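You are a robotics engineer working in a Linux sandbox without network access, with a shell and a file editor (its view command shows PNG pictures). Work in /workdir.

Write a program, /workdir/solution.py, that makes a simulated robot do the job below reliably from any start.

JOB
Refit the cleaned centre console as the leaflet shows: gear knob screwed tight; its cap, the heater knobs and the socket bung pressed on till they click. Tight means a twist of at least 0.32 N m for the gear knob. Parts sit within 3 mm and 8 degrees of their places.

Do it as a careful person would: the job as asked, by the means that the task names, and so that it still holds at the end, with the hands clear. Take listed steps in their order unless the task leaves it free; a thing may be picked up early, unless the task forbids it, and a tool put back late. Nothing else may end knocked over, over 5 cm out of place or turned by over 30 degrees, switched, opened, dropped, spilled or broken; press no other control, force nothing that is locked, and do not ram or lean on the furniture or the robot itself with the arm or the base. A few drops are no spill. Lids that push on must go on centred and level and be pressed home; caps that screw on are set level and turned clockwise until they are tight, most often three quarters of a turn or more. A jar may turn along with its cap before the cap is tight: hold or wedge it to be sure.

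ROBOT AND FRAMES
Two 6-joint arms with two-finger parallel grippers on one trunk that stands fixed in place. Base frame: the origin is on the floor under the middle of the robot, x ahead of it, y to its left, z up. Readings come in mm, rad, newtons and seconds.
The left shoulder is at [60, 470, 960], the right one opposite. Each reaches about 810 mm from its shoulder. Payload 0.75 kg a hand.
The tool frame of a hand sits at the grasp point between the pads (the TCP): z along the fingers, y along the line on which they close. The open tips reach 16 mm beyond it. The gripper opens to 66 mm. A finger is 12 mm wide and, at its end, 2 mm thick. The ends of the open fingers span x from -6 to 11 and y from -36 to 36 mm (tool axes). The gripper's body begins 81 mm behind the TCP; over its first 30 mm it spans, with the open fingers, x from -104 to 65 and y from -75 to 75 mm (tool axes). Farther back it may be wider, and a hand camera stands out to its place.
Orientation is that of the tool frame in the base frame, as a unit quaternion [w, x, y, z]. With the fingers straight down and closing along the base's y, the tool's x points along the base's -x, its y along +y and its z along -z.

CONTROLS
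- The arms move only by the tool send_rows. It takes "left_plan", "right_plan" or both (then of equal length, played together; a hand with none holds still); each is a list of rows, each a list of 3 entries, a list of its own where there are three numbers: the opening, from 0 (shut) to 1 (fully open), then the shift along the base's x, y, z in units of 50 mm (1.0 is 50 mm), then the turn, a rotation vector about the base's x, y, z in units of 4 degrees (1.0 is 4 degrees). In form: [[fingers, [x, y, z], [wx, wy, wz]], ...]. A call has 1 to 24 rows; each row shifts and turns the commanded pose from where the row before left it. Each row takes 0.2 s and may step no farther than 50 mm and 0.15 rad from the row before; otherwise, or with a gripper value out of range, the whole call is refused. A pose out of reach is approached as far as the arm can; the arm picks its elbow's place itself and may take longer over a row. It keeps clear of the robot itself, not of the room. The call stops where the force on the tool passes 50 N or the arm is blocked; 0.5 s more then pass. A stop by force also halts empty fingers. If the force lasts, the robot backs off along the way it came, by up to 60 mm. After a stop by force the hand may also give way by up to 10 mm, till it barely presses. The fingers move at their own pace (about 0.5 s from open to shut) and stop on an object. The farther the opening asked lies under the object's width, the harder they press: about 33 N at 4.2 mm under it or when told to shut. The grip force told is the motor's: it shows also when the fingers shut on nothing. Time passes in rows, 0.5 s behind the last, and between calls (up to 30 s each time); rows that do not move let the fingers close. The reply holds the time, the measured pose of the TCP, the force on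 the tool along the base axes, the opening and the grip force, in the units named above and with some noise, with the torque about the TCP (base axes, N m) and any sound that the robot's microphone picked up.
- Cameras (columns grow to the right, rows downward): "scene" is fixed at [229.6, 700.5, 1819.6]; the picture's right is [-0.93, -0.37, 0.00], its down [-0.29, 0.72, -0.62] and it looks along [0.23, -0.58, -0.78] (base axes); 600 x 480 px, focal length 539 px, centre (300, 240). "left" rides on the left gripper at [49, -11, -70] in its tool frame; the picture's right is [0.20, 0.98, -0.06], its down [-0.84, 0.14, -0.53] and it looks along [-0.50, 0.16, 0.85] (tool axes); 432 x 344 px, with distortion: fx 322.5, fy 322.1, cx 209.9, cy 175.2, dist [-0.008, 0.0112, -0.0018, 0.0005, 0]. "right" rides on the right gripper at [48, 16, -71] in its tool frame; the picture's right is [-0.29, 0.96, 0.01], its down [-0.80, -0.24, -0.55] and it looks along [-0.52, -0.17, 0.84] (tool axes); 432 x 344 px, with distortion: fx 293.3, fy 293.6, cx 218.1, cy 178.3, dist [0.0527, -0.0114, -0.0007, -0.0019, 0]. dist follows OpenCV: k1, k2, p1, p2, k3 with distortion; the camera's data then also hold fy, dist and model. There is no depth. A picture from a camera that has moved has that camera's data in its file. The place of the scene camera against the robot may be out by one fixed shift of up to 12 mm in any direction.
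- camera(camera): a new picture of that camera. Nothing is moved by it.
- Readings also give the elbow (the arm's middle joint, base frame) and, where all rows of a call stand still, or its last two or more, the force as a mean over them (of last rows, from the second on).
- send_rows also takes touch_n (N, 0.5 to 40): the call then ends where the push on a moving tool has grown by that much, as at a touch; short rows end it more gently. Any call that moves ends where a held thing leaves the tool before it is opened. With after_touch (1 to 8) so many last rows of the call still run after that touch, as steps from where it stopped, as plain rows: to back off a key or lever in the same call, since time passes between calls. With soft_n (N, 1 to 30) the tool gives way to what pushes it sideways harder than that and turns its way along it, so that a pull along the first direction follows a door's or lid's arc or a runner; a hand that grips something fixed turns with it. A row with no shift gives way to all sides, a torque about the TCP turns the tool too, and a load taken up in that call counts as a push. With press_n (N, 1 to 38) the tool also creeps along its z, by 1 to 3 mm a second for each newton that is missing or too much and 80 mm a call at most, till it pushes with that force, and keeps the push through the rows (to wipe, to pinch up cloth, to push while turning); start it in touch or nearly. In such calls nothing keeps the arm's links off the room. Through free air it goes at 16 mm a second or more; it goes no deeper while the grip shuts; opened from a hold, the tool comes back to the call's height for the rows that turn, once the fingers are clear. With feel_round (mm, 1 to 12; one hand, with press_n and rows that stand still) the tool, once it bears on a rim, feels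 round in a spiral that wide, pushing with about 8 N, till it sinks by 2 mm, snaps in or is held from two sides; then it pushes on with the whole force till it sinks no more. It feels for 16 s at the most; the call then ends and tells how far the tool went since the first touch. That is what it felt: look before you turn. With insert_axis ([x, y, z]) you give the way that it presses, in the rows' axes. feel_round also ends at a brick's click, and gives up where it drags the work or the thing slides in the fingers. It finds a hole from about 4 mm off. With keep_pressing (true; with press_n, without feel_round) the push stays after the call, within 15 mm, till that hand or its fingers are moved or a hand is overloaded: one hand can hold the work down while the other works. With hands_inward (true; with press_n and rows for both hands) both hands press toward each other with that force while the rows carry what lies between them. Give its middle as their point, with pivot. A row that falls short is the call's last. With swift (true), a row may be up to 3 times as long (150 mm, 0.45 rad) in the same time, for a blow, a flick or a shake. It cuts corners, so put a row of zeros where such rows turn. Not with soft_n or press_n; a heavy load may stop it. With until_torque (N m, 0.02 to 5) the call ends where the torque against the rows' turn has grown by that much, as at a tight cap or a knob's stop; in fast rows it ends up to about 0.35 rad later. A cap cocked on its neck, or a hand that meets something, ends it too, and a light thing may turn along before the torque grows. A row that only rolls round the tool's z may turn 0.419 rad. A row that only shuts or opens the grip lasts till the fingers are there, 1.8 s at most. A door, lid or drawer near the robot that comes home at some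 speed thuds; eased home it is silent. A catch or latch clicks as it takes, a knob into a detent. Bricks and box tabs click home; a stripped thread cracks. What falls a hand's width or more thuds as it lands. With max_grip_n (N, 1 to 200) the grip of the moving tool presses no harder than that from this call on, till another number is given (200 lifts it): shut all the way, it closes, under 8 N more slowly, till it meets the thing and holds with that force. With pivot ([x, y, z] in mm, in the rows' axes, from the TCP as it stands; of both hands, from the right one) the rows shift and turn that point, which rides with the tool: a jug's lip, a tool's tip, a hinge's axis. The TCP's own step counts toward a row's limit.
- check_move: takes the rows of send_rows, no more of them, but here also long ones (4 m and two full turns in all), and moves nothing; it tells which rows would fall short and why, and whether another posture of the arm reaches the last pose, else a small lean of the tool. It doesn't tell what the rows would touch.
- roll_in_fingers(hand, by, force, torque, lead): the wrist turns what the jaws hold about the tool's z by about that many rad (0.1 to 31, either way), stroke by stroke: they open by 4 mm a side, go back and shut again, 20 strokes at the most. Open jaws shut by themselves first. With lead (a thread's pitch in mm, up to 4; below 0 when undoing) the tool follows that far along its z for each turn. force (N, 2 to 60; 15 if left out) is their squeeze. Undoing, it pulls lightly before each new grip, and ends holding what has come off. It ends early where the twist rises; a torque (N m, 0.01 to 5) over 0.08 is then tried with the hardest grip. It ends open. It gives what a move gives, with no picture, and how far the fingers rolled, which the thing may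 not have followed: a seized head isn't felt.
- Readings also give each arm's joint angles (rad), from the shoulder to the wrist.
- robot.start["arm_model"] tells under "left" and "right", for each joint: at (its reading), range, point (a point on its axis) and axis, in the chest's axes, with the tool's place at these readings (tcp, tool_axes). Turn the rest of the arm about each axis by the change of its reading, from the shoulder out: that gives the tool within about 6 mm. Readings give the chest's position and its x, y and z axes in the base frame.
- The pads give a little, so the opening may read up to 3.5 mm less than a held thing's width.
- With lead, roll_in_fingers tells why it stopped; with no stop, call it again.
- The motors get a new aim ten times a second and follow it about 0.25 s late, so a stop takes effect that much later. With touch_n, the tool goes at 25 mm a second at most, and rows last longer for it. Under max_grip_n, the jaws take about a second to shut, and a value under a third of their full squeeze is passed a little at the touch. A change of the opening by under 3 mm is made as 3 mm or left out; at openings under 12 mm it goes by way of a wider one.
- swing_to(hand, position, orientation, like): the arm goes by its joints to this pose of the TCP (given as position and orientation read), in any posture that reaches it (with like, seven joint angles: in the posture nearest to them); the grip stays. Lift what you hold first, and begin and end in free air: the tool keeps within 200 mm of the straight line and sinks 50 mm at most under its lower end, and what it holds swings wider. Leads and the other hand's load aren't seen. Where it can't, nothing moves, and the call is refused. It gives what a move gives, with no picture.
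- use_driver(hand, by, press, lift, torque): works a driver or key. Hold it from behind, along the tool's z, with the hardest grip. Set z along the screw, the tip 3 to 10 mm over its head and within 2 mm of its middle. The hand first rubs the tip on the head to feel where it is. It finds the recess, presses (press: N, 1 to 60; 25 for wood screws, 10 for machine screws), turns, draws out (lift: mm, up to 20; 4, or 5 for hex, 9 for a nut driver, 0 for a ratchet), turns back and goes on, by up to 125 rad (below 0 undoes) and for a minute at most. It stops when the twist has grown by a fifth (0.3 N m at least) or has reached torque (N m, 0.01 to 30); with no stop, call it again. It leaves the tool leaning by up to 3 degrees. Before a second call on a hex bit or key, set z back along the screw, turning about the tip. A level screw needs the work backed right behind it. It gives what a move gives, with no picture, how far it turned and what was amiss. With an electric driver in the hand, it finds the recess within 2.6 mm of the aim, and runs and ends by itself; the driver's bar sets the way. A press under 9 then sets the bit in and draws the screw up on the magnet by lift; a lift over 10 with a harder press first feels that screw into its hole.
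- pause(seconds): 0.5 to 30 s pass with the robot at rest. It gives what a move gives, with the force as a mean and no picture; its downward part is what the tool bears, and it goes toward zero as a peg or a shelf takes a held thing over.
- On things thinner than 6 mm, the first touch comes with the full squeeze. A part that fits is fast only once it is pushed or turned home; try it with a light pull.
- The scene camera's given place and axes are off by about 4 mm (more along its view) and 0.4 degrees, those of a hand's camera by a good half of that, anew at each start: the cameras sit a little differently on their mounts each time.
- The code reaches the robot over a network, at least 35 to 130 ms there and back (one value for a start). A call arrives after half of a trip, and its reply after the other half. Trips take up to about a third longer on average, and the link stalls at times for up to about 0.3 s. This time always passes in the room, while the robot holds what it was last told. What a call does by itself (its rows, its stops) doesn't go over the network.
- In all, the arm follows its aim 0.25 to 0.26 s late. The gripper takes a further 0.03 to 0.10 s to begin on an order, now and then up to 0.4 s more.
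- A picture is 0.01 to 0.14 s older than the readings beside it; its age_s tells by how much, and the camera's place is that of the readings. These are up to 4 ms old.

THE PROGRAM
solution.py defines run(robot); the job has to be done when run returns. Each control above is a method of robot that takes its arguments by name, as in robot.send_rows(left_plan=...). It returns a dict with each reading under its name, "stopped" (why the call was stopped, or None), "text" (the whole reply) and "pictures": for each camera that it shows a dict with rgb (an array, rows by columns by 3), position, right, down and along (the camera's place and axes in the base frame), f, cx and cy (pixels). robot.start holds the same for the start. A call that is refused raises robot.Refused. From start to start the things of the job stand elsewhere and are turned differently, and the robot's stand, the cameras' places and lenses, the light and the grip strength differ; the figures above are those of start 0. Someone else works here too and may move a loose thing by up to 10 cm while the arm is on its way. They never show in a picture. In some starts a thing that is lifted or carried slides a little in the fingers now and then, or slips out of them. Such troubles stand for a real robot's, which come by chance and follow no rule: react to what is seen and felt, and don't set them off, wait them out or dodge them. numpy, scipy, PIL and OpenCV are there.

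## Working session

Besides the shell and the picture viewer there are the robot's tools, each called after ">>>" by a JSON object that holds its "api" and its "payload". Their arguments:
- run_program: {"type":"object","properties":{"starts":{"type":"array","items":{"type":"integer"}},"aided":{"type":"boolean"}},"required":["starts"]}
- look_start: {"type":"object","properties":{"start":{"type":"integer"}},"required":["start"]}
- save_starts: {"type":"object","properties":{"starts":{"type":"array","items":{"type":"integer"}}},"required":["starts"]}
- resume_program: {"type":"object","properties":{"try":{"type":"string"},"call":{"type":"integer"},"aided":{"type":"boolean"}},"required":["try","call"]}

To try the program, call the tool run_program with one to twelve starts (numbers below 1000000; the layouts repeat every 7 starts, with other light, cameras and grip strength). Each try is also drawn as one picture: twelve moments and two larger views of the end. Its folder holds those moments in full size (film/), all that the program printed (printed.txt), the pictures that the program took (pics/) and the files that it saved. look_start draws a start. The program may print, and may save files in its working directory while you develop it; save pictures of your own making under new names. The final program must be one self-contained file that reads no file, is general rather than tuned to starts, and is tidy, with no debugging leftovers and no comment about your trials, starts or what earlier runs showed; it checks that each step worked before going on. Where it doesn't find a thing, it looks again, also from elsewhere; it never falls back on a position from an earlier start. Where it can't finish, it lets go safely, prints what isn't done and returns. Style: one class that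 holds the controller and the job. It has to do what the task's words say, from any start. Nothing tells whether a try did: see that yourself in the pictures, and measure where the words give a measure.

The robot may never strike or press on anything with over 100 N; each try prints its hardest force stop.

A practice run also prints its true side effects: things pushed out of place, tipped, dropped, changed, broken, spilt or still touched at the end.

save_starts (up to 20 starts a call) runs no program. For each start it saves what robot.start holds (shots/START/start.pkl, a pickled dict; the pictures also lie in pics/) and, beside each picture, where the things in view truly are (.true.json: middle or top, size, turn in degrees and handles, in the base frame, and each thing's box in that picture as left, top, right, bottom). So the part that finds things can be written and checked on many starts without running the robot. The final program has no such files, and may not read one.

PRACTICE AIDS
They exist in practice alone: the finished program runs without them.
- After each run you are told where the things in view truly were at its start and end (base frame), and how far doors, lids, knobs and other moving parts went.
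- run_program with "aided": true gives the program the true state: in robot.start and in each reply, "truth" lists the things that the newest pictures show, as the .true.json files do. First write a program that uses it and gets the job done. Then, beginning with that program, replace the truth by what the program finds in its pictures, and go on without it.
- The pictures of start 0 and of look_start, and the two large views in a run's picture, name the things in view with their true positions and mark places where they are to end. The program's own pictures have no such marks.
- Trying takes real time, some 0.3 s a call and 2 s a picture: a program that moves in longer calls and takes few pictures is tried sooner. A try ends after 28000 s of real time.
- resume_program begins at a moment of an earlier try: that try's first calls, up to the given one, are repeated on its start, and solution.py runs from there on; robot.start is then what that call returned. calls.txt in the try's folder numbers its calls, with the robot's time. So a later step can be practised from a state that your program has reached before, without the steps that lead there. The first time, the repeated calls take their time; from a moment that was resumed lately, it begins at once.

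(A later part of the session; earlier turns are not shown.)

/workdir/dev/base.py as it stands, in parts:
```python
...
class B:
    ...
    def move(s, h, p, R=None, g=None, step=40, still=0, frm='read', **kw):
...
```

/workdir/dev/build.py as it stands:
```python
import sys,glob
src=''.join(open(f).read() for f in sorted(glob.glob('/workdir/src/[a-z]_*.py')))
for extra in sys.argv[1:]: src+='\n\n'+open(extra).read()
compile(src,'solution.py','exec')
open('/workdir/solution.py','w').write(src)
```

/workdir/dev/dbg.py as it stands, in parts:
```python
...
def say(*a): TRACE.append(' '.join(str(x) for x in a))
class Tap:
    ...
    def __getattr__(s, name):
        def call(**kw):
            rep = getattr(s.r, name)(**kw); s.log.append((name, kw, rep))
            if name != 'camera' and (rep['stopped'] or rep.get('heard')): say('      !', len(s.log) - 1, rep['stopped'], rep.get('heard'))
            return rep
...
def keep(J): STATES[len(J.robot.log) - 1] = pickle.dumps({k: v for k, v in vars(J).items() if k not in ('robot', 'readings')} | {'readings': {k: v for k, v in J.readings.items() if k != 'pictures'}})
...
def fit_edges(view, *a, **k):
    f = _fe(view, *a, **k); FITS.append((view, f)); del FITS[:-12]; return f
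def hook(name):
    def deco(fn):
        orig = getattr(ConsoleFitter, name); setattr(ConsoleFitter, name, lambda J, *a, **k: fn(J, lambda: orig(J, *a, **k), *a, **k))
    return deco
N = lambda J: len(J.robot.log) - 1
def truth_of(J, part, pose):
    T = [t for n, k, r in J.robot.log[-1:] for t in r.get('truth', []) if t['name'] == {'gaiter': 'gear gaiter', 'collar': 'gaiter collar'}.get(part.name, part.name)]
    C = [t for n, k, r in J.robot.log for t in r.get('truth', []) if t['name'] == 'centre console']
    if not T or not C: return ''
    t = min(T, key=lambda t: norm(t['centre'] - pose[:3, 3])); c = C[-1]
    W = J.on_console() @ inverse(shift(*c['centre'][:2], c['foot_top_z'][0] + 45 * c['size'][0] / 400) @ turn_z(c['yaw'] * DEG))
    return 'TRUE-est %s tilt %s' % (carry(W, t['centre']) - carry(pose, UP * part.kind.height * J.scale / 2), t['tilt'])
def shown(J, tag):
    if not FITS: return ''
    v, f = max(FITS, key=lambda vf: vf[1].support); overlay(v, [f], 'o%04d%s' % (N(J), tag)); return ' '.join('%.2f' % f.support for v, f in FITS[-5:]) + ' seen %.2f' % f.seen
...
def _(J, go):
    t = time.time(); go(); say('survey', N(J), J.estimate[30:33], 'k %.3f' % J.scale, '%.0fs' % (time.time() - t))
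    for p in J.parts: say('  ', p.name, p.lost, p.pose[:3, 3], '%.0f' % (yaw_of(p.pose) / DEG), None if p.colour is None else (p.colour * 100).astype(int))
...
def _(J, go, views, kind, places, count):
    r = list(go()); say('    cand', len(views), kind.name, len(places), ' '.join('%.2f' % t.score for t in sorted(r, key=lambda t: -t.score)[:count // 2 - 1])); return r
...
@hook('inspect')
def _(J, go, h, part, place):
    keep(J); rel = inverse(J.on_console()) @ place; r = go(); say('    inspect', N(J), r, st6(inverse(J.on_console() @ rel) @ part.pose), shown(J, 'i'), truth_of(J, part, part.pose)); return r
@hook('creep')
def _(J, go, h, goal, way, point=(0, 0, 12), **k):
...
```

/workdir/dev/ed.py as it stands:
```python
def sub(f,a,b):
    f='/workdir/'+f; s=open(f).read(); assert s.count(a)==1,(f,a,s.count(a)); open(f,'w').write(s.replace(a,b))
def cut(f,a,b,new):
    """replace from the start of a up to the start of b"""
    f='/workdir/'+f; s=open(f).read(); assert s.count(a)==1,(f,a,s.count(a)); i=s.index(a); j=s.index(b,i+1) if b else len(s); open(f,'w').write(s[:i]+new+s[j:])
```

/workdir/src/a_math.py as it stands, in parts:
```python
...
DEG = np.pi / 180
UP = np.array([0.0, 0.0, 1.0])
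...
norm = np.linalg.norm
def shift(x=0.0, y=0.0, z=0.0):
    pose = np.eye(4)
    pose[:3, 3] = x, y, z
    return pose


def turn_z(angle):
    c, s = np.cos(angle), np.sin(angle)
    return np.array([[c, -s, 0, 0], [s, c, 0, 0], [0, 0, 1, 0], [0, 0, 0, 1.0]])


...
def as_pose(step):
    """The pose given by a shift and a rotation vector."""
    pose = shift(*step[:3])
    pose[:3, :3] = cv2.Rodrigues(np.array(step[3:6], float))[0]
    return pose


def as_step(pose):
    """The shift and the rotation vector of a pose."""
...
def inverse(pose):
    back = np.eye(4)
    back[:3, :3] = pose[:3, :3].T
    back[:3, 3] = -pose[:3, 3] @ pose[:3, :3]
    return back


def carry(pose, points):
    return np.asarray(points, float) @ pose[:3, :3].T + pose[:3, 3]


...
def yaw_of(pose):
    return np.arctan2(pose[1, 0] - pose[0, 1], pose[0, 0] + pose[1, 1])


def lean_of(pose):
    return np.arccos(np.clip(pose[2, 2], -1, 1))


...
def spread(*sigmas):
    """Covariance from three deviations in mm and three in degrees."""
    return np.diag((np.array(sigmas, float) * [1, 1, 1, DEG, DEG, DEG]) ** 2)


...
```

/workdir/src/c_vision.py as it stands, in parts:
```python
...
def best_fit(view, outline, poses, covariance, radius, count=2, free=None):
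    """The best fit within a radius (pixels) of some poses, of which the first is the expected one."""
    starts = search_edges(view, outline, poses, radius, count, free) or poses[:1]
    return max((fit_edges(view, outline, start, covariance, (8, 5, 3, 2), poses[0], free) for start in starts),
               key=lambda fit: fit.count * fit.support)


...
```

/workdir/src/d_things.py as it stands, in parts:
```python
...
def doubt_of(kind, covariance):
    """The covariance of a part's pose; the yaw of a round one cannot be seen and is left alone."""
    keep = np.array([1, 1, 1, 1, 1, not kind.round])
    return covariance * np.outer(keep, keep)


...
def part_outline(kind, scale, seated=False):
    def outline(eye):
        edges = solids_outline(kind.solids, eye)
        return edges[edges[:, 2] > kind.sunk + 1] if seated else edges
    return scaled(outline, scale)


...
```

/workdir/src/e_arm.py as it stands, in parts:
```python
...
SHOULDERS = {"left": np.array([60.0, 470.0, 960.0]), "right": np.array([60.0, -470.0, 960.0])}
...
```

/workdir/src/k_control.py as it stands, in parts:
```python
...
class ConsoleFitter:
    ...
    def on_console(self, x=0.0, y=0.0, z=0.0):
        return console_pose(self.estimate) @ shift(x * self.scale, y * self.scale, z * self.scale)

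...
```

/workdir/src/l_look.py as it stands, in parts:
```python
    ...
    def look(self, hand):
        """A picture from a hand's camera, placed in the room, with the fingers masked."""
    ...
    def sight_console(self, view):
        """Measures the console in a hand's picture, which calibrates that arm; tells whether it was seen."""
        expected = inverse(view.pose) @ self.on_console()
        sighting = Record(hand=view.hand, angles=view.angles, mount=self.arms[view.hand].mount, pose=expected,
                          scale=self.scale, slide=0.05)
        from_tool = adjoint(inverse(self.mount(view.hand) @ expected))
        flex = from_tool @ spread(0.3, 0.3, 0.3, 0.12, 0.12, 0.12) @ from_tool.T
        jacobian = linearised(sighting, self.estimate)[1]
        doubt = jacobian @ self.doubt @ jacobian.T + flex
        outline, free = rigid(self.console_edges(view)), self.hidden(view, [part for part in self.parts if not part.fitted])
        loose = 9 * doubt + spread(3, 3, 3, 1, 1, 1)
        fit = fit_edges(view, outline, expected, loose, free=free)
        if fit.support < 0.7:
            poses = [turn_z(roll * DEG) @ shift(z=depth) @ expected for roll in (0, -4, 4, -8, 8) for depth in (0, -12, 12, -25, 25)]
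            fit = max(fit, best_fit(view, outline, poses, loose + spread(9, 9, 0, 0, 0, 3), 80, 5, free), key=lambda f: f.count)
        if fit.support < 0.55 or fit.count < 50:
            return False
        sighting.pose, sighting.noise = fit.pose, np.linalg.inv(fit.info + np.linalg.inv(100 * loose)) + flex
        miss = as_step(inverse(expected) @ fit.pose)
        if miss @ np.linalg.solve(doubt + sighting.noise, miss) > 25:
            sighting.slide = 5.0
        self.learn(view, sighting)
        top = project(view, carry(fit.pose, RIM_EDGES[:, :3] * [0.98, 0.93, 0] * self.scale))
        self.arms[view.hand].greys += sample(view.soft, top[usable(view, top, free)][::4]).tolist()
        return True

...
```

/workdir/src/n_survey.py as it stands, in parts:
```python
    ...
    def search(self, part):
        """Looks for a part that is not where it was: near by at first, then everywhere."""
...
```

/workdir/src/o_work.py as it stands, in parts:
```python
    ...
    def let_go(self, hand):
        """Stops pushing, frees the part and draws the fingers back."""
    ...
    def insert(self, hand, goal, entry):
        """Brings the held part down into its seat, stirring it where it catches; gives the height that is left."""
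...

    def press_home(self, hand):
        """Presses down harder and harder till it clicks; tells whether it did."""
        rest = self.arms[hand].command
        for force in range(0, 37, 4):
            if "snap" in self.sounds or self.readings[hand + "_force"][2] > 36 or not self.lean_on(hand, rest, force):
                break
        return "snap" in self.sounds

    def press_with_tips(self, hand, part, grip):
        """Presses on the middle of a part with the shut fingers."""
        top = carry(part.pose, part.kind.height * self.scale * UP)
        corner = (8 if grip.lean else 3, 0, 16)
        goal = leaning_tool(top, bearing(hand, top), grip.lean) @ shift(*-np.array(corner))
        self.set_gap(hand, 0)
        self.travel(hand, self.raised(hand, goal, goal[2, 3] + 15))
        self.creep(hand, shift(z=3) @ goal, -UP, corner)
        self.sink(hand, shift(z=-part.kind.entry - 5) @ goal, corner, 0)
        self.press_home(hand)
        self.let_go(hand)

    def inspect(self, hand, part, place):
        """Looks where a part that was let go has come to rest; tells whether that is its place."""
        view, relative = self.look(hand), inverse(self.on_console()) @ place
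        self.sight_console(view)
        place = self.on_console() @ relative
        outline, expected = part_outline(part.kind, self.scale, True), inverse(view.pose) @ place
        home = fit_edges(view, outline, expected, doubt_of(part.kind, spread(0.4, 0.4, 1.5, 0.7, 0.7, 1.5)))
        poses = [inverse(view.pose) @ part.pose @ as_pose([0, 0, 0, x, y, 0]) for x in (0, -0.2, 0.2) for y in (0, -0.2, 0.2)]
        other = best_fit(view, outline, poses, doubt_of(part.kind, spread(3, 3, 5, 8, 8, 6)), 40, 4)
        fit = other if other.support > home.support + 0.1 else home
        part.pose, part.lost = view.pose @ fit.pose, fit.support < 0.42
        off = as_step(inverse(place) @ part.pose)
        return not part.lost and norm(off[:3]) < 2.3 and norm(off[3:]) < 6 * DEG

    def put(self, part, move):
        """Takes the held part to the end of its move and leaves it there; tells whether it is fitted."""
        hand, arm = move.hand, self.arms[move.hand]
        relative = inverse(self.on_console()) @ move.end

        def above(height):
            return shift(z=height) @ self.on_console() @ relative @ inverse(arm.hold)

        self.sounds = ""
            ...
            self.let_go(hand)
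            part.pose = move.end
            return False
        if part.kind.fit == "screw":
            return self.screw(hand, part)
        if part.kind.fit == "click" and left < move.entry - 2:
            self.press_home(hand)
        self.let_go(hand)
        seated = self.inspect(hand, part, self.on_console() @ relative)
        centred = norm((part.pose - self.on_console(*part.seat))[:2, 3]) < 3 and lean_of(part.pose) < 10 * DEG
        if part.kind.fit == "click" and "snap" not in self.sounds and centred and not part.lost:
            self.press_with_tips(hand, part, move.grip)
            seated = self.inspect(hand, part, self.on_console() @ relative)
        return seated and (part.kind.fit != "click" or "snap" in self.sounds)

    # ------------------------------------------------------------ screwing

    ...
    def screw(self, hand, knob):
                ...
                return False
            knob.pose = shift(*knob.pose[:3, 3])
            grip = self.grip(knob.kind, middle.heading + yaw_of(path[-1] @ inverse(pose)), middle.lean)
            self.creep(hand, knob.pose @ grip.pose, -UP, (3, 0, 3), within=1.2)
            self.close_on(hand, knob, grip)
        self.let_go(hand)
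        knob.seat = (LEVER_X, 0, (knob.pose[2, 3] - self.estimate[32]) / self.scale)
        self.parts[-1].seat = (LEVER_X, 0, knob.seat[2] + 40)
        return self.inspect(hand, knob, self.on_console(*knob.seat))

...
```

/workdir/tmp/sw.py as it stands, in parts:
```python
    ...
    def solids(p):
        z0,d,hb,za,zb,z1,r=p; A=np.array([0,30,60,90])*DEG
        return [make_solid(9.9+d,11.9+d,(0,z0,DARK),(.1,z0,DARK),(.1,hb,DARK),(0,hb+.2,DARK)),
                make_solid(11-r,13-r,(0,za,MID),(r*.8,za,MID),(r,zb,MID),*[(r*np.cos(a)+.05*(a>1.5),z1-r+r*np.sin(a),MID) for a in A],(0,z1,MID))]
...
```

```bash
cd /workdir && python - <<'E'
import sys; sys.path.insert(0,'dev')
from ed import *
cut('src/l_look.py','        fit = fit_edges(view, outline, expected, loose, free=free)','        if fit.support < 0.7:','''        slides = [expected @ shift(x, y) for x, y in itertools.product((0, -3, 3), repeat=2)]
        fit = max((fit_edges(view, outline, pose, loose, expected=expected, free=free) for pose in slides), key=lambda f: f.count)
''')
cut('src/o_work.py','    def inspect(','    def put(','''    def inspect(self, hand, part):
        """Looks where a part that was let go has come to rest; gives its height over its seat, if it is square to that."""
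        view = self.look(hand)
        self.sight_console(view)
        seat = self.on_console(*part.seat)
        seat = seat @ turn_z(yaw_of(inverse(seat) @ part.pose) * part.kind.round)
        outline = part_outline(part.kind, self.scale, True)
        home = fit_edges(view, outline, inverse(view.pose) @ seat, doubt_of(part.kind, spread(0.6, 0.6, 1.2, 0.7, 0.7, 1.5)))
        poses = [inverse(view.pose) @ part.pose @ as_pose([0, 0, 0, x, y, 0]) for x in (0, -0.2, 0.2) for y in (0, -0.2, 0.2)]
        other = best_fit(view, outline, poses, doubt_of(part.kind, spread(3, 3, 5, 8, 8, 6)), 40, 4)
        fit = other if other.support > home.support + 0.1 else home
        part.pose, part.lost = view.pose @ fit.pose, fit.support < 0.5
        off = as_step(inverse(seat) @ part.pose)
        return off[2] if not part.lost and norm(off[:2]) < 5 and norm(off[3:]) < 7 * DEG else np.inf

    def see_home(self, hand, part, grip):
        """Checks a part that was let go on its seat, and presses it down if it stands proud; tells whether it is home."""
        for presses in range(3):
            proud = self.inspect(hand, part)
            if "snap" in self.sounds and proud < 5 or part.kind.fit != "click" and proud < 2.5:
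                return True
            if proud > part.kind.entry + 3 or presses == 2:
                return False
            self.press_with_tips(hand, part, grip)

''')
cut('src/o_work.py','        seated = self.inspect(hand, part, self.on_console() @ relative)\n        centred','    # ------------------------------------------------------------ screwing','''        return self.see_home(hand, part, move.grip)

''')
sub('src/o_work.py','return self.inspect(hand, knob, self.on_console(*knob.seat))','return self.inspect(hand, knob) < 3')
sub('src/o_work.py','''        top = carry(part.pose, part.kind.height * self.scale * UP)
''','''        top = carry(part.pose, part.kind.height * self.scale * UP)
        if part.kind.solids[-1].corners[-1, 1] < part.kind.height:
            top = min(carry(part.pose, part.kind.face * self.scale), key=lambda point: norm(point - SHOULDERS[hand]))
''')
sub('src/o_work.py','Presses on the middle of a part with','Presses on the middle of a part, or on the rim of an open one, with')
sub('src/o_work.py','''    def press_home(self, hand):
        """Presses down harder and harder till it clicks; tells whether it did."""
        rest = self.arms[hand].command
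        for force in range(0, 37, 4):''','''    def press_home(self, hand, kind):
        """Presses down harder and harder till it clicks, or lightly if it is not meant to."""
        rest = self.arms[hand].command
        for force in range(0, 37 if kind.fit == "click" else 9, 4):''')
sub('src/o_work.py','''        return "snap" in self.sounds

''','''
''')
sub('src/o_work.py','''        self.press_home(hand)
        self.let_go(hand)

''','''        self.press_home(hand, part.kind)
        self.let_go(hand)

''')
sub('src/o_work.py','            self.press_home(hand)','            self.press_home(hand, part.kind)')
cut('dev/dbg.py',"def _(J, go, h, part, place):","@hook('creep')","""def _(J, go, h, part):
    keep(J); r = go(); say('    inspect', N(J), '%.1f' % r, (inverse(J.on_console(*part.seat)) @ part.pose)[:3, 3], 'lean %.0f' % (lean_of(part.pose) / DEG), shown(J, 'i'), truth_of(J, part, part.pose)); return r
""")
sub('dev/dbg.py',"        def call(**kw):\n","        def call(**kw):\n            assert len(s.log) < 1900\n")
E
python dev/build.py dev/dbg.py
```

```text
(no output)
```

>>> {"api": "run_program", "payload": {"starts": [1,0], "aided": true}}

```text
start 1: the program ran to its end; ended at 1464 s after 1062 calls; force stops 0; side effects: none; picture: runs/020_start1/film.png
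truly, at the start (base frame, mm): centre console middle [504.0, -127.0, 789.0], turned -76.0 degrees; red switch middle [351.0, 226.0, 743.0], turned -100.0 degrees; blue switch middle [277.0, 12.0, 743.0], turned -88.0 degrees; yellow switch middle [360.0, 342.0, 743.0], turned -91.0 degrees; orange switch middle [253.0, 59.0, 743.0], turned -126.0 degrees; green switch middle [316.0, 84.0, 743.0], turned -124.0 degrees; white switch middle [307.0, 281.0, 743.0], turned -97.0 degrees; cup liner middle [373.0, -375.0, 754.0], turned -84.0 degrees; cup liner middle [423.0, -473.0, 754.0], turned -51.0 degrees; coin holder middle [608.0, -531.0, 744.0], turned -64.0 degrees; gear gaiter middle [548.0, -406.0, 757.0], turned -70.0 degrees; gaiter collar middle [599.0, 325.0, 735.0], turned -51.0 degrees; gear knob middle [723.0, -258.0, 753.0], turned -103.0 degrees; knob cap middle [722.0, -393.0, 738.0], turned -93.0 degrees; heater knob middle [429.0, 133.0, 740.0], turned -87.0 degrees; heater knob middle [446.0, 207.0, 740.0], turned -114.0 degrees
truly, at the end (base frame, mm): centre console middle [485.0, -145.0, 789.0], turned -80.0 degrees; red switch middle [425.0, -44.0, 774.0], turned -80.0 degrees; blue switch middle [466.0, -36.0, 774.0], turned -80.0 degrees; green switch middle [493.0, -185.0, 774.0], turned -80.0 degrees; white switch middle [533.0, -178.0, 774.0], turned -80.0 degrees; cup liner middle [467.0, -253.0, 764.0], turned -79.0 degrees; cup liner middle [540.0, -240.0, 766.0], turned -38.0 degrees; coin holder middle [515.0, -309.0, 773.0], turned -80.0 degrees; gear gaiter middle [479.0, -111.0, 795.0], turned -80.0 degrees; gaiter collar middle [479.0, -111.0, 827.0], turned -7.0 degrees; gear knob middle [479.0, -111.0, 854.0], turned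 34.0 degrees; knob cap middle [479.0, -111.0, 879.0], turned -67.0 degrees; heater knob middle [408.0, 9.0, 785.0], turned -88.0 degrees; heater knob middle [505.0, 27.0, 785.0], turned -42.0 degrees; socket bung middle [456.0, 18.0, 775.0], turned -76.0 degrees
real 1431s

start 0: the program ran to its end; ended at 1326 s after 916 calls; force stops 0; side effects: none; picture: runs/020_start0/film.png
truly, at the start (base frame, mm): centre console middle [547.0, -69.0, 805.0], turned -80.0 degrees; red switch middle [545.0, 271.0, 755.0], turned -105.0 degrees; blue switch middle [446.0, 196.0, 755.0], turned -82.0 degrees; yellow switch middle [451.0, 373.0, 755.0], turned -102.0 degrees; orange switch middle [515.0, 212.0, 755.0], turned -132.0 degrees; green switch middle [519.0, 332.0, 755.0], turned -91.0 degrees; white switch middle [487.0, 259.0, 755.0], turned -85.0 degrees; cup liner middle [488.0, -359.0, 767.0], turned -78.0 degrees; cup liner middle [411.0, -478.0, 767.0], turned -82.0 degrees; coin holder middle [539.0, -497.0, 757.0], turned -74.0 degrees; gear gaiter middle [605.0, -371.0, 771.0], turned -100.0 degrees; gaiter collar middle [746.0, 319.0, 747.0], turned -89.0 degrees; gear knob middle [731.0, -341.0, 766.0], turned -93.0 degrees; knob cap middle [705.0, -502.0, 749.0], turned -100.0 degrees; heater knob middle [642.0, 216.0, 752.0], turned -97.0 degrees; heater knob middle [620.0, 314.0, 752.0], turned -83.0 degrees
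truly, at the end (base frame, mm): centre console middle [548.0, -70.0, 805.0], turned -80.0 degrees; red switch middle [483.0, 42.0, 789.0], turned -81.0 degrees; blue switch middle [527.0, 49.0, 789.0], turned -80.0 degrees; yellow switch middle [572.0, 57.0, 789.0], turned -80.0 degrees; orange switch middle [511.0, -121.0, 789.0], turned -80.0 degrees; green switch middle [555.0, -114.0, 789.0], turned -80.0 degrees; white switch middle [600.0, -107.0, 789.0], turned -80.0 degrees; cup liner middle [526.0, -188.0, 777.0], turned -63.0 degrees; cup liner middle [608.0, -174.0, 777.0], turned 8.0 degrees; coin holder middle [578.0, -251.0, 788.0], turned -80.0 degrees; gear gaiter middle [541.0, -32.0, 813.0], turned -80.0 degrees; gaiter collar middle [541.0, -32.0, 847.0], turned -132.0 degrees; gear knob middle [541.0, -32.0, 877.0], turned -179.0 degrees; knob cap middle [541.0, -32.0, 904.0], turned -40.0 degrees; heater knob middle [570.0, 118.0, 801.0], turned -112.0 degrees; heater knob middle [464.0, 100.0, 801.0], turned -113.0 degrees
real 1220s
```

```bash
cd /workdir; grep -E 'cand|^survey|^PART|SEARCH|found|False' runs/020_start0/trace.txt | cut -c1-120 | grep -v ' False \[[0-9 ]*\.[0-9 ]' | head -70; sed -n '/PART gear/,$p' runs/020_start0/trace.txt | grep -v 'creep.*True' | cut -c1-150
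```

```text
    cand 26 switch 17922 0.95 0.95 0.94 0.92 0.91 0.90 0.69 0.62
    cand 26 socket bung 17233 0.84 0.43 0.42
    cand 26 heater knob 20631 0.91 0.88 0.50 0.50
    cand 26 coin holder 31201 0.71 0.55 0.51
    cand 26 cup liner 26439 0.76 0.74 0.45 0.42
    cand 26 gaiter 30156 0.89 0.34 0.31
    cand 26 collar 19149 0.89 0.52 0.50
    cand 26 gear knob 23860 0.86 0.41 0.39
    cand 26 knob cap 19562 0.81 0.71 0.71
survey 77 [547.2 -68.8 789.8] k 1.077 143s
PART yellow switch 77 clock 156.1
PART blue switch 108 clock 225.1
PART red switch 139 clock 254.4
PART white switch 170 clock 285.3
PART green switch 237 clock 365.1
PART orange switch 294 clock 442.8
  SEARCH 297 [514.3 212.8 741.4]
    cand 1 switch 4214 0.87 0.51 0.48
  found 299 [514.2 212.7 741.2] tilt 0
PART socket bung 355 clock 526.3
PART heater knob 392 clock 578.3
PART heater knob 431 clock 617.1
PART cup liner 468 clock 658.5
PART cup liner 504 clock 704.8
PART coin holder 542 clock 744.2
PART gaiter 574 clock 776.7
PART collar 624 clock 822.5
PART gear knob 656 clock 861.3
    turn 871 False -75 [ 0.3 -0.6 58.6] [5. 9. 2.] [-0.56, 0.08, -0.92] 44.6
PART knob cap 876 clock 1276.9
PART gear knob 656 clock 861.3
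  route 656 right lean 32 cost 1.9 entry 4.5 [540.9 -31.4 863.7] 0.1s
    measure 660 True [-0.3  0.1  0.1 -0.  -0.   0. ] 0.87 0.87 0.87 seen 1.00 TRUE-est [-1.5 -0.1  0.3] tilt 0
    hold 670 True [ 0.9  0.1  1.1 -0.1 -0.2  0. ] 0.70 0.72 0.72 seen 0.83 gap 45.6/46.4 TRUE-est [-0.3  0.3  0.6] tilt 0
    hold 673 True [ 0.2 -0.1 -2.6  0.2 -3.9  0. ] 0.38 0.76 0.50 seen 0.85 gap 45.6/46.4 TRUE-est [0.2 0.2 0.1] tilt 4
    console 673 True [-0.  -0.1 -0.1] sup 0.76 n 287 
    sink 681 5 left 0.1 [1.3 1.4] [ 3.  3. 12.]
    insert 681 left 0.1
  screw 681
    turn 682 True -35 [ 0.1 -0.6 68.7] [-12. -15.  -1.] [0.12, 0.22, 0.17] 45.6
    measure 686 True [-0.   0.1  0.3 -0.  -0.  -0. ] 0.61 0.61 0.61 seen 0.99 TRUE-est [1.  0.1 0.4] tilt 0
    turn 691 True -109 [ 0.6 -1.2 68.4] [ -7. -12.   3.] [-0.62, 0.38, 0.18] 45.6
    measure 695 True [ 0.5  0.4 -0.4  0.   0.  -0. ] 0.51 0.58 0.39 seen 0.98 TRUE-est [1.1 0.  0.4] tilt 0
    turn 701 True -110 [ 0.  -0.7 67.6] [ -8. -14.   2.] [-0.19, -0.1, 0.17] 44.8
    measure 705 True [-0.2  0.4  0.3 -0.  -0.  -0. ] 0.62 0.63 0.51 seen 1.00 TRUE-est [ 1.1 -0.3  0.6] tilt 0
    turn 710 True -109 [ 0.  -0.3 67.4] [ -7. -12.   3.] [-0.15, -0.17, 0.16] 45.4
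    measure 714 True [-0.3  0.1  0.2 -0.  -0.1 -0. ] 0.60 0.56 0.60 seen 0.99 TRUE-est [ 1.1 -0.1 -0.1] tilt 0
    turn 716 True -109 [ 0.2 -0.6 67.1] [ -7. -12.   3.] [-0.46, -0.14, 0.21] 45.6
    measure 720 True [ 0.  -1.   0.6  0.   0.1 -0. ] 0.68 0.62 0.43 seen 0.96 TRUE-est [ 0.9  1.2 -0.2] tilt 0
    turn 722 True -110 [-0.5 -1.5 67.1] [ -8. -13.   4.] [-0.19, -0.21, 0.18] 45.8
    measure 726 True [ 1.1 -1.2  0.2  0.   0.1 -0. ] 0.58 0.70 0.59 seen 0.95 TRUE-est [ 1.   1.  -0.8] tilt 0
    turn 730 True -110 [-0.  -1.6 66.9] [ -8. -12.   3.] [-0.17, -0.24, 0.19] 44.8
    measure 734 True [ 0.9 -0.8  0.3 -0.   0.1 -0. ] 0.66 0.55 0.35 seen 0.95 TRUE-est [ 1.1  1.  -0.7] tilt 0
    turn 738 True -110 [ 0.1 -1.4 66.8] [ -9. -13.   4.] [-0.5, 0.15, 0.14] 45.8
    measure 742 True [ 0.7 -1.4  0.2  0.   0.2 -0. ] 0.62 0.58 0.34 seen 0.95 TRUE-est [ 1.1  1.6 -1.4] tilt 0
    turn 747 True -110 [-0.1 -1.8 66.5] [-10. -14.   5.] [-0.25, 0.07, 0.12] 45.6
    measure 751 True [ 1.1 -1.4  0.5 -0.   0.   0. ] 0.52 0.54 0.52 seen 0.96 TRUE-est [ 1.2  1.5 -1.4] tilt 0
    turn 753 True -110 [-0.4 -1.9 66.3] [-10. -14.   5.] [-0.15, 0.03, 0.19] 45.6
    measure 757 True [ 1.3 -1.6  0.1 -0.1  0.   0. ] 0.51 0.57 0.54 seen 0.94 TRUE-est [ 1.1  1.5 -1.9] tilt 0
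    turn 761 True -110 [-0.3 -2.  65.8] [-10. -14.   6.] [-0.21, 0.12, 0.16] 45.6
    measure 765 True [ 1.3 -1.6  0.4 -0.   0.   0. ] 0.51 0.60 0.53 seen 0.94 TRUE-est [ 1.3  1.5 -1.6] tilt 0
    turn 769 True -109 [-0.3 -1.7 65.6] [ -8. -12.   4.] [-0.33, 0.3, 0.15] 45.6
    measure 773 True [ 1.2 -1.7  0.7  0.1 -0.   0. ] 0.47 0.61 0.48 seen 0.92 TRUE-est [ 1.   1.6 -2.7] tilt 0
    turn 778 True -109 [-0.3 -1.6 65.7] [ -9. -12.   3.] [-0.2, -0.26, 0.18] 45.6
    measure 782 True [ 0.9 -1.6 -0.3 -0.   0.  -0. ] 0.45 0.51 0.47 seen 0.94 TRUE-est [ 1.3  1.3 -1.8] tilt 0
    turn 786 True -109 [-0.2 -1.4 64.6] [ -6. -11.   3.] [-0.56, -0.18, 0.21] 46.0
    measure 790 True [ 1.1 -1.8  0.3 -0.   0.  -0. ] 0.62 0.54 0.33 seen 0.95 TRUE-est [ 0.9  1.7 -2.3] tilt 0
    turn 792 True -110 [-0.6 -1.8 64.3] [ -9. -14.   4.] [-0.12, -0.21, 0.19] 46.0
    measure 796 True [ 1.4 -1.9  0.1 -0.   0.   0. ] 0.47 0.56 0.47 seen 0.93 TRUE-est [ 0.9  1.7 -1.7] tilt 0
    turn 800 True -109 [-0.5 -1.6 63.8] [ -8. -12.   4.] [-0.58, 0.18, 0.16] 46.0
    measure 804 True [ 1.4 -1.7 -0.  -0.   0.1 -0. ] 0.52 0.56 0.38 seen 0.93 TRUE-est [ 0.7  1.4 -1. ] tilt 0
    turn 808 True -109 [-0.  -1.6 63.2] [ -7. -12.   5.] [-0.76, 0.33, 0.16] 45.6
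    measure 812 True [ 1.4 -1.  -0.8 -0.   0.1 -0. ] 0.54 0.51 0.36 seen 0.92 TRUE-est [-0.1  2.  -0.6] tilt 0
    turn 818 True -109 [ 0.1 -1.  62.1] [ -8. -12.   4.] [-0.62, 0.27, 0.21] 45.6
    measure 822 True [ 0.8 -1.1  0.8 -0.   0.  -0. ] 0.64 0.55 0.40 seen 0.96 TRUE-est [-0.4  2.2 -1. ] tilt 0
    turn 824 True -110 [-0.4 -1.3 62.1] [ -9. -13.   5.] [-0.09, -0.26, 0.13] 45.6
    measure 828 True [ 1.2 -1.5  0.  -0.1  0.1  0. ] 0.64 0.51 0.52 seen 0.95 TRUE-est [-0.4  2.4 -1.3] tilt 0
    turn 832 True -110 [-0.4 -1.2 61.6] [ -9. -13.   4.] [-0.24, 0.13, 0.2] 45.6
    measure 836 True [ 1.1 -1.9  0.7  0.   0.  -0. ] 0.55 0.58 0.33 seen 0.95 TRUE-est [-0.3  2.6 -1.3] tilt 0
    turn 839 True -109 [-0.6 -1.5 61.6] [ -6. -11.   4.] [-0.33, 0.23, 0.16] 45.6
    measure 843 True [ 1.2 -2.3  0.4  0.1  0.  -0. ] 0.44 0.52 0.59 seen 0.92 TRUE-est [-0.1  3.  -2.1] tilt 0
    turn 847 True -109 [-0.6 -1.8 61.4] [ -9. -13.   3.] [-0.54, -0.2, 0.08] 44.8
    measure 851 True [ 1.6 -2.3  0.3  0.   0.  -0. ] 0.52 0.53 0.60 seen 0.93 TRUE-est [-0.3  2.8 -1.7] tilt 0
    turn 855 True -109 [-0.5 -1.3 60.9] [ -7. -12.   4.] [-0.69, 0.22, 0.17] 45.8
    measure 859 True [ 1.3 -1.6 -1.  -0.   0.1 -0. ] 0.52 0.38 0.49 seen 0.94 TRUE-est [-0.4  2.1 -0.9] tilt 0
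    turn 862 True -110 [-0.6 -1.  59.2] [-10. -13.   3.] [0.02, -0.24, 0.17] 45.8
    measure 866 True [ 1.1 -1.6  0.6 -0.   0.1 -0. ] 0.66 0.43 0.42 seen 0.95 TRUE-est [-0.6  2.2 -0.7] tilt 0
      ! 871 stopped in row 16 (right hand): the torque grew by the amount asked; the commanded pose is now the measured one None
    turn 871 False -75 [ 0.3 -0.6 58.6] [5. 9. 2.] [-0.56, 0.08, -0.92] 44.6
    console 876 True [0.1 0.1 0. ] sup 0.79 n 266 
    inspect 876 -0.8 [-0.1  0.2 -0.8] lean 0 0.75 0.77 0.76 0.71 0.76 seen 1.00 TRUE-est [-0.7  0.8  0.3] tilt 0
PART knob cap 876 clock 1276.9
  route 876 right lean 28 cost 2.5 entry 6.5 [540.8 -31.5 896.1] 0.1s
    measure 879 True [ 0.5  0.4 -0.1 -0.   0.   0. ] 0.90 0.50 0.37 seen 1.00 TRUE-est [-2.6  0.4 -0.1] tilt 0
    hold 891 True [ 0.1 -0.1 -0.1  0.   0.3  0. ] 0.81 0.82 0.82 seen 0.74 gap 31.6/32.4 TRUE-est [-3.  -0.   0.4] tilt 1
    hold 895 True [ 0.  -0.  -0.1  0.   0.1 -0. ] 0.73 0.73 0.73 seen 0.74 gap 31.6/32.4 TRUE-est [-0.6  0.2  1. ] tilt 1
    console 895 True [ 0.  -0.1  0. ] sup 0.69 n 335 
    sink 904 7 left 0.9 [0.8 0.7] [10.  8.  6.]
    insert 904 left 0.9
      ! 909 None snap
    press 909 None dz -1.4 [ 8.  5. 15.]
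    console 914 True [-0.  0. -0.] sup 0.74 n 432 
    inspect 914 0.0 [0.1 0.1 0. ] lean 0 0.90 0.92 0.75 0.75 0.74 seen 1.00 TRUE-est [-0.6  0.9  0.2] tilt 0
```

View /workdir/runs/020_start0/film.png

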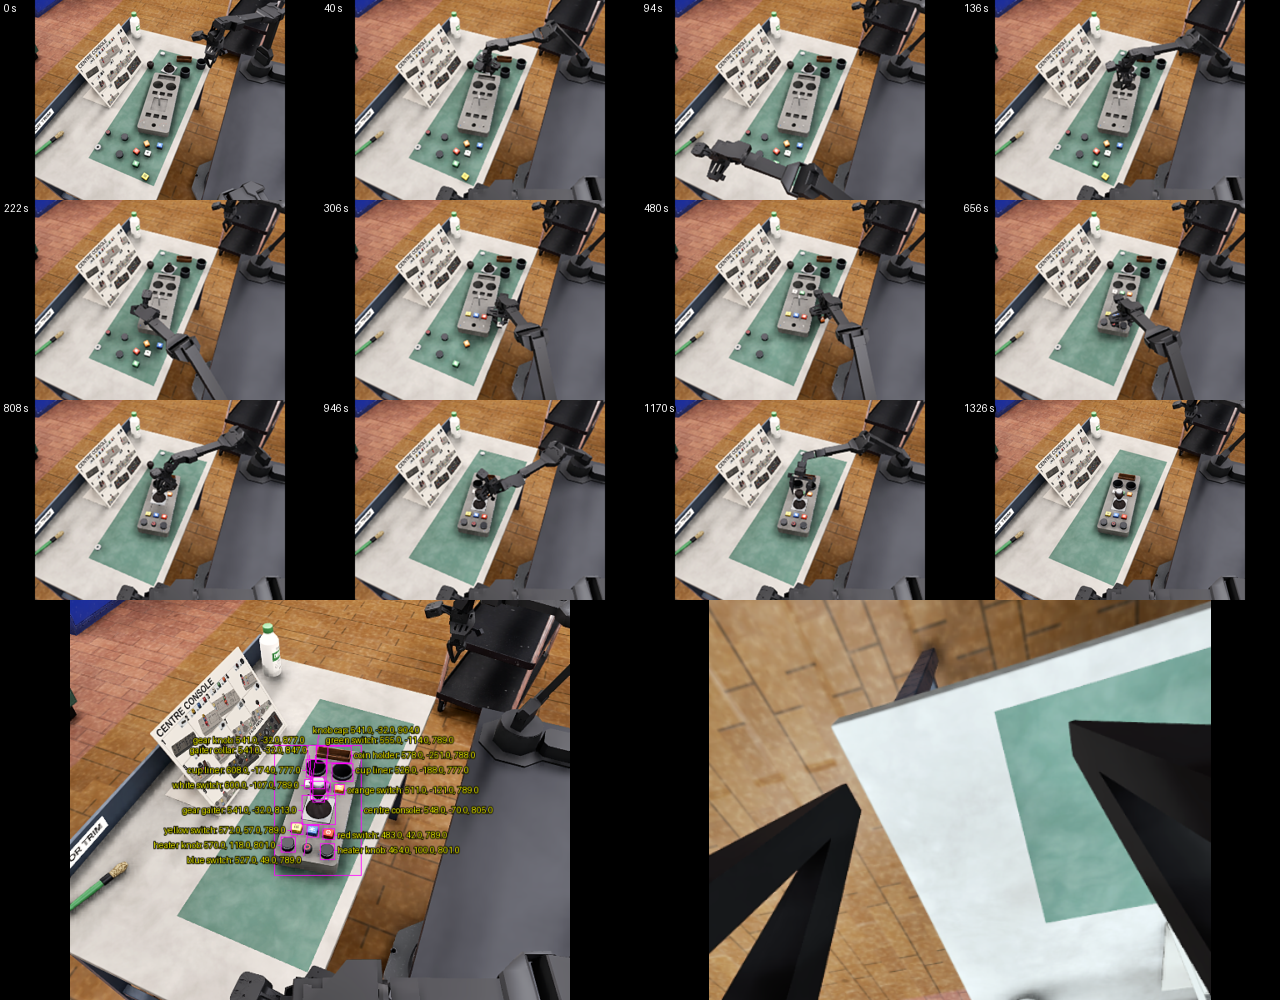

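```bash
cd /workdir && cat > dev/sm.py <<'E'
"""one line per part from a trace"""
import sys,re
for f in sys.argv[1:]:
    print('==',f); line=''
    for l in open(f'/workdir/runs/{f}/trace.txt'):
        w=l.split()
        if not w: continue
        sup=[float(x) for x in re.findall(r'(?<= )[01]\.\d\d(?= )',l.split('seen')[0])] or [0]
        tilt=re.search(r'tilt (\d+)',l); tilt='/t'+tilt[1] if tilt and int(tilt[1])>3 else ''
        if w[0]=='survey': line+=' '+l.strip()
        if w[0]=='PART': print(line); line=' '.join(w[1:-2])+':'
        if w[0]=='route': line+=' %s%s/%s%s'%(w[2][0].upper(),w[4],w[6],'' if float(w[8]) else '(rest)')
        if w[0]=='measure' and 'screw' not in line: line+=' m%02d'%(100*max(sup))+('!'+w[1] if w[2]!='True' else '')+tilt
        if w[0]=='measure' and 'screw' in line and w[2]!='True': line+=' m!'+w[1]
        if w[0]=='hold':
            v=[float(x) for x in l.split('[')[1].split(']')[0].split()]; big=max(map(abs,v))
            line+=' h%02d'%(100*max(sup))+('~%.0f'%big if big>2 else '')+('!'+w[1] if w[2]!='True' else '')+tilt
        if w[0]=='console':
            v=[float(x) for x in l.split('[')[1].split(']')[0].split()]; d=sum(x*x for x in v)**.5
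            line+=(' c!' if w[2]!='True' else ' c%.0f'%d if d>1.5 else '')
        if w[0]=='creep' and w[2]!='True': line+=' creep!'+w[1]
        if w[0]=='sink': line+=' s%.0f'%float(w[4])
        if w[0]=='press': line+=' P'+l.split()[-1].strip('.]')
        if w[0]=='inspect': line+=' i%s(%02d)'%(w[2],100*max(sup))+('@'+w[1] if float(w[2])>2.5 else '')+tilt
        if w[0]=='SEARCH': line+=' SEARCH'+w[1]
        if w[0]=='screw': line+=' screw'+w[1]+' '
        if w[0]=='turn': line+='.'
        if w[0]=='NOTE': line+=' '+' '.join(w[1:])
        if w[0]=='!': line+=' snap' if l.strip().endswith('None snap') else ' <'+' '.join(w[1:])[:90].replace('stopped in row','').replace(' hand)',')')+'>'
    print(line)
E
python dev/sm.py 020_start1 020_start0; grep -E 'turn' runs/020_start1/trace.txt | cut -c1-120; grep -E '^      !' runs/020_start1/trace.txt | grep -v snap
```

```text
== 020_start1
 c! c! c33 c7 c12 survey 83 [ 509.  -120.1  774.1] k 0.981 152s
yellow switch 83: L28/3.7 m94 h99 h86 s12 s-0 i0.8(98)
blue switch 118: R16/2.4 m76 h99 h95 s2 i-0.0(96)
red switch 153: L16/3.3 m96 h100 h89 s0 i0.9(92)
white switch 187: L0/0.4(rest) m87 h100 h99 c! s1 R8/1.7 m90 h99 h96 s13 s0 i0.7(99)
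green switch 248: R12/2.5 m87 h99 h92 s0 i0.5(96)
orange switch 276: R0/1.8 m87 h100 h96 s12 s2 i-0.2(98)
socket bung 309: L8/1.3 m89 h87 h86 s12 s5 snap P22 c5 i0.9(94)
heater knob 354: L16/1.4 m89 h73 h87 c! s11 s1 snap P28 i-0.3(91)
heater knob 397: L4/0.7 m87 h88 h77 s1 snap P30 i0.4(89)
cup liner 434: R4/1.5 m85 h77 h67 s32 i30.9(77)@466 s-1 P6 c4 i19.0(57)@493/t9 s-3 P7 c24 i0.1(56)
cup liner 523: R0/1.3 m81 h79 h63 s33 h56 creep!563 s32 s30 i30.7(68)@577 s36 P7 i19.1(69)@595/t5 s38 P13 i11.4(71)@612/t4 R0/1.2 m67/t4 h56 h59/t4 c! s21 i16.9(68)@648/t5 s42 P10 c3 i13.8(65)@662 s41 P15 i7.2(73)@681/t4 R0/1.3 m68/t4 h55 h48/t5 c! s14 s5 c3 i0.1(73)
coin holder 719: R4/1.5 m70 h74 h73 c! s-1 i-1.2(96)
gaiter 752: R8/0.4 m90 h90 h89 s0 i-0.4(82)
collar 788: L40/3.9 m77 h82~3 h82 s-1 i0.0(73)
gear knob 825: R40/3.0 m83 h66 h76 s-0 screw849 .................... <997  9 (right): the torque grew by the amount asked; the commanded pose>. i-0.4(80)
knob cap 1002: R28/2.9 m88 h63~2 h79 s2 P36 i1.3(83) s12 snap P16 i0.2(89)
== 020_start0
 c12 c5 survey 77 [547.2 -68.8 789.8] k 1.077 143s
yellow switch 77: L32/3.7 m93 h99 h98 s13 s1 i0.1(99)
blue switch 108: L20/2.7 m91 h99 h93 s0 i0.1(92)
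red switch 139: L12/2.0 m98 h99 h98 s2 i-0.2(91)
white switch 170: L0/0.3(rest) m98 h97 h97~4 c! s1 R24/2.6 m91 h90 h81 s13 s1 i1.0(99)
green switch 237: L0/0.3(rest) m84 h97 h99 c! s1 R16/1.9 m93 h98 h85 s0 i0.6(93)
orange switch 294: L4/0.2(rest) m98!297 SEARCH297 L4/0.2(rest) m91 h98 h97 c! s1 R4/1.7 m93 h99 h88 s0 i0.8(98)
socket bung 355: L40/4.0 m86 h84 h84 s4 snap P10 i0.2(86)
heater knob 392: L20/1.2 m91 h87 h87 s1 snap P15 i0.4(95)
heater knob 431: L4/0.6 m94 h86 h78 s12 s2 snap P19 i0.8(95)
cup liner 468: R16/2.5 m86 h82 h73 s0 i0.4(90)
cup liner 504: R0/1.2 m81 h70 h60 s-0 i-0.1(79)
coin holder 542: R4/1.5 m73 h71 h75 c! s1 i-1.7(87)
gaiter 574: R28/1.8 m83 h78 h82 s-0 i-0.4(84)
collar 624: L36/3.5 m88 h68 h74 s0 i0.2(76)
gear knob 656: R32/1.9 m87 h72 h76~4/t4 s0 screw681 ........................ <871  16 (right): the torque grew by the amount asked; the commanded pos>. i-0.8(77)
knob cap 876: R28/2.5 m90 h82 h73 s1 snap P15 i0.0(92)
    turn 850 True -35 [-0.8  0.7 67.9] [-13. -16.   2.] [0.3, -0.48, 0.19] 41.9
    turn 862 True -119 [-0.2 -0.  66.9] [ 7.  7. -0.] [-0.12, 0.03, 0.14] 41.3
    turn 870 True -120 [-0.1  0.1 66.6] [5. 5. 0.] [0.63, -0.35, 0.16] 41.9
    turn 877 True -120 [ 0.   0.  66.2] [2. 2. 0.] [0.03, -0.08, 0.13] 41.6
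    turn 885 True -120 [-0.2 -0.3 65.6] [ 6.  6. -0.] [0.06, -0.06, 0.13] 42.2
    turn 891 True -119 [-0.3 -0.6 65. ] [17. 14.  1.] [-0.35, 0.47, 0.13] 41.9
    turn 897 True -120 [-0.3 -0.3 64.3] [10.  9.  2.] [0.31, 0.13, 0.13] 41.9
    turn 903 True -119 [-0.1 -0.7 63.9] [ 2.  2. -0.] [0.29, -0.23, 0.16] 42.2
    turn 909 True -120 [-0.1 -0.7 63.5] [-13. -13.  -2.] [0.73, -0.57, 0.16] 41.9
    turn 917 True -119 [ 0.  -0.9 63. ] [13. 12.  2.] [0.11, -0.02, 0.11] 41.9
    turn 931 True -120 [-0.3 -0.9 62.4] [-4. -2. -0.] [0.51, -0.32, 0.15] 41.3
    turn 937 True -120 [-0.1 -0.8 62. ] [ 8.  8. -0.] [0.28, -0.03, 0.14] 41.9
    turn 943 True -119 [-0.1 -0.9 61.2] [11. 10.  2.] [-0.1, 0.04, 0.16] 41.9
    turn 949 True -120 [ 0.1 -0.7 61. ] [ 6.  5. -0.] [0.66, -0.14, 0.15] 42.2
    turn 957 True -119 [ 0.2 -0.  60.3] [14. 13.  2.] [-0.26, 0.38, 0.12] 41.3
    turn 964 True -119 [-0.3 -0.2 59.9] [9. 9. 2.] [0.15, -0.03, 0.14] 41.9
    turn 970 True -119 [-0.3  0.1 59.2] [14. 11.  2.] [-0.18, 0.08, 0.13] 41.9
    turn 976 True -120 [ 0.6 -1.9 58.8] [-2. -2.  0.] [0.43, -0.31, 0.15] 41.6
    turn 985 True -120 [ 0.5 -2.4 58.4] [14. 12.  2.] [0.51, 0.06, 0.09] 41.9
    turn 991 True -119 [ 0.6 -1.9 58.3] [14. 12. -2.] [-0.08, 0.11, 0.06] 41.9
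    turn 997 False -37 [-0.5 -2.1 58. ] [6. 7. 1.] [-0.25, -0.07, -0.65] 42.2
      ! 997 stopped in row 9 (right hand): the torque grew by the amount asked; the commanded pose is now the measured one None
```

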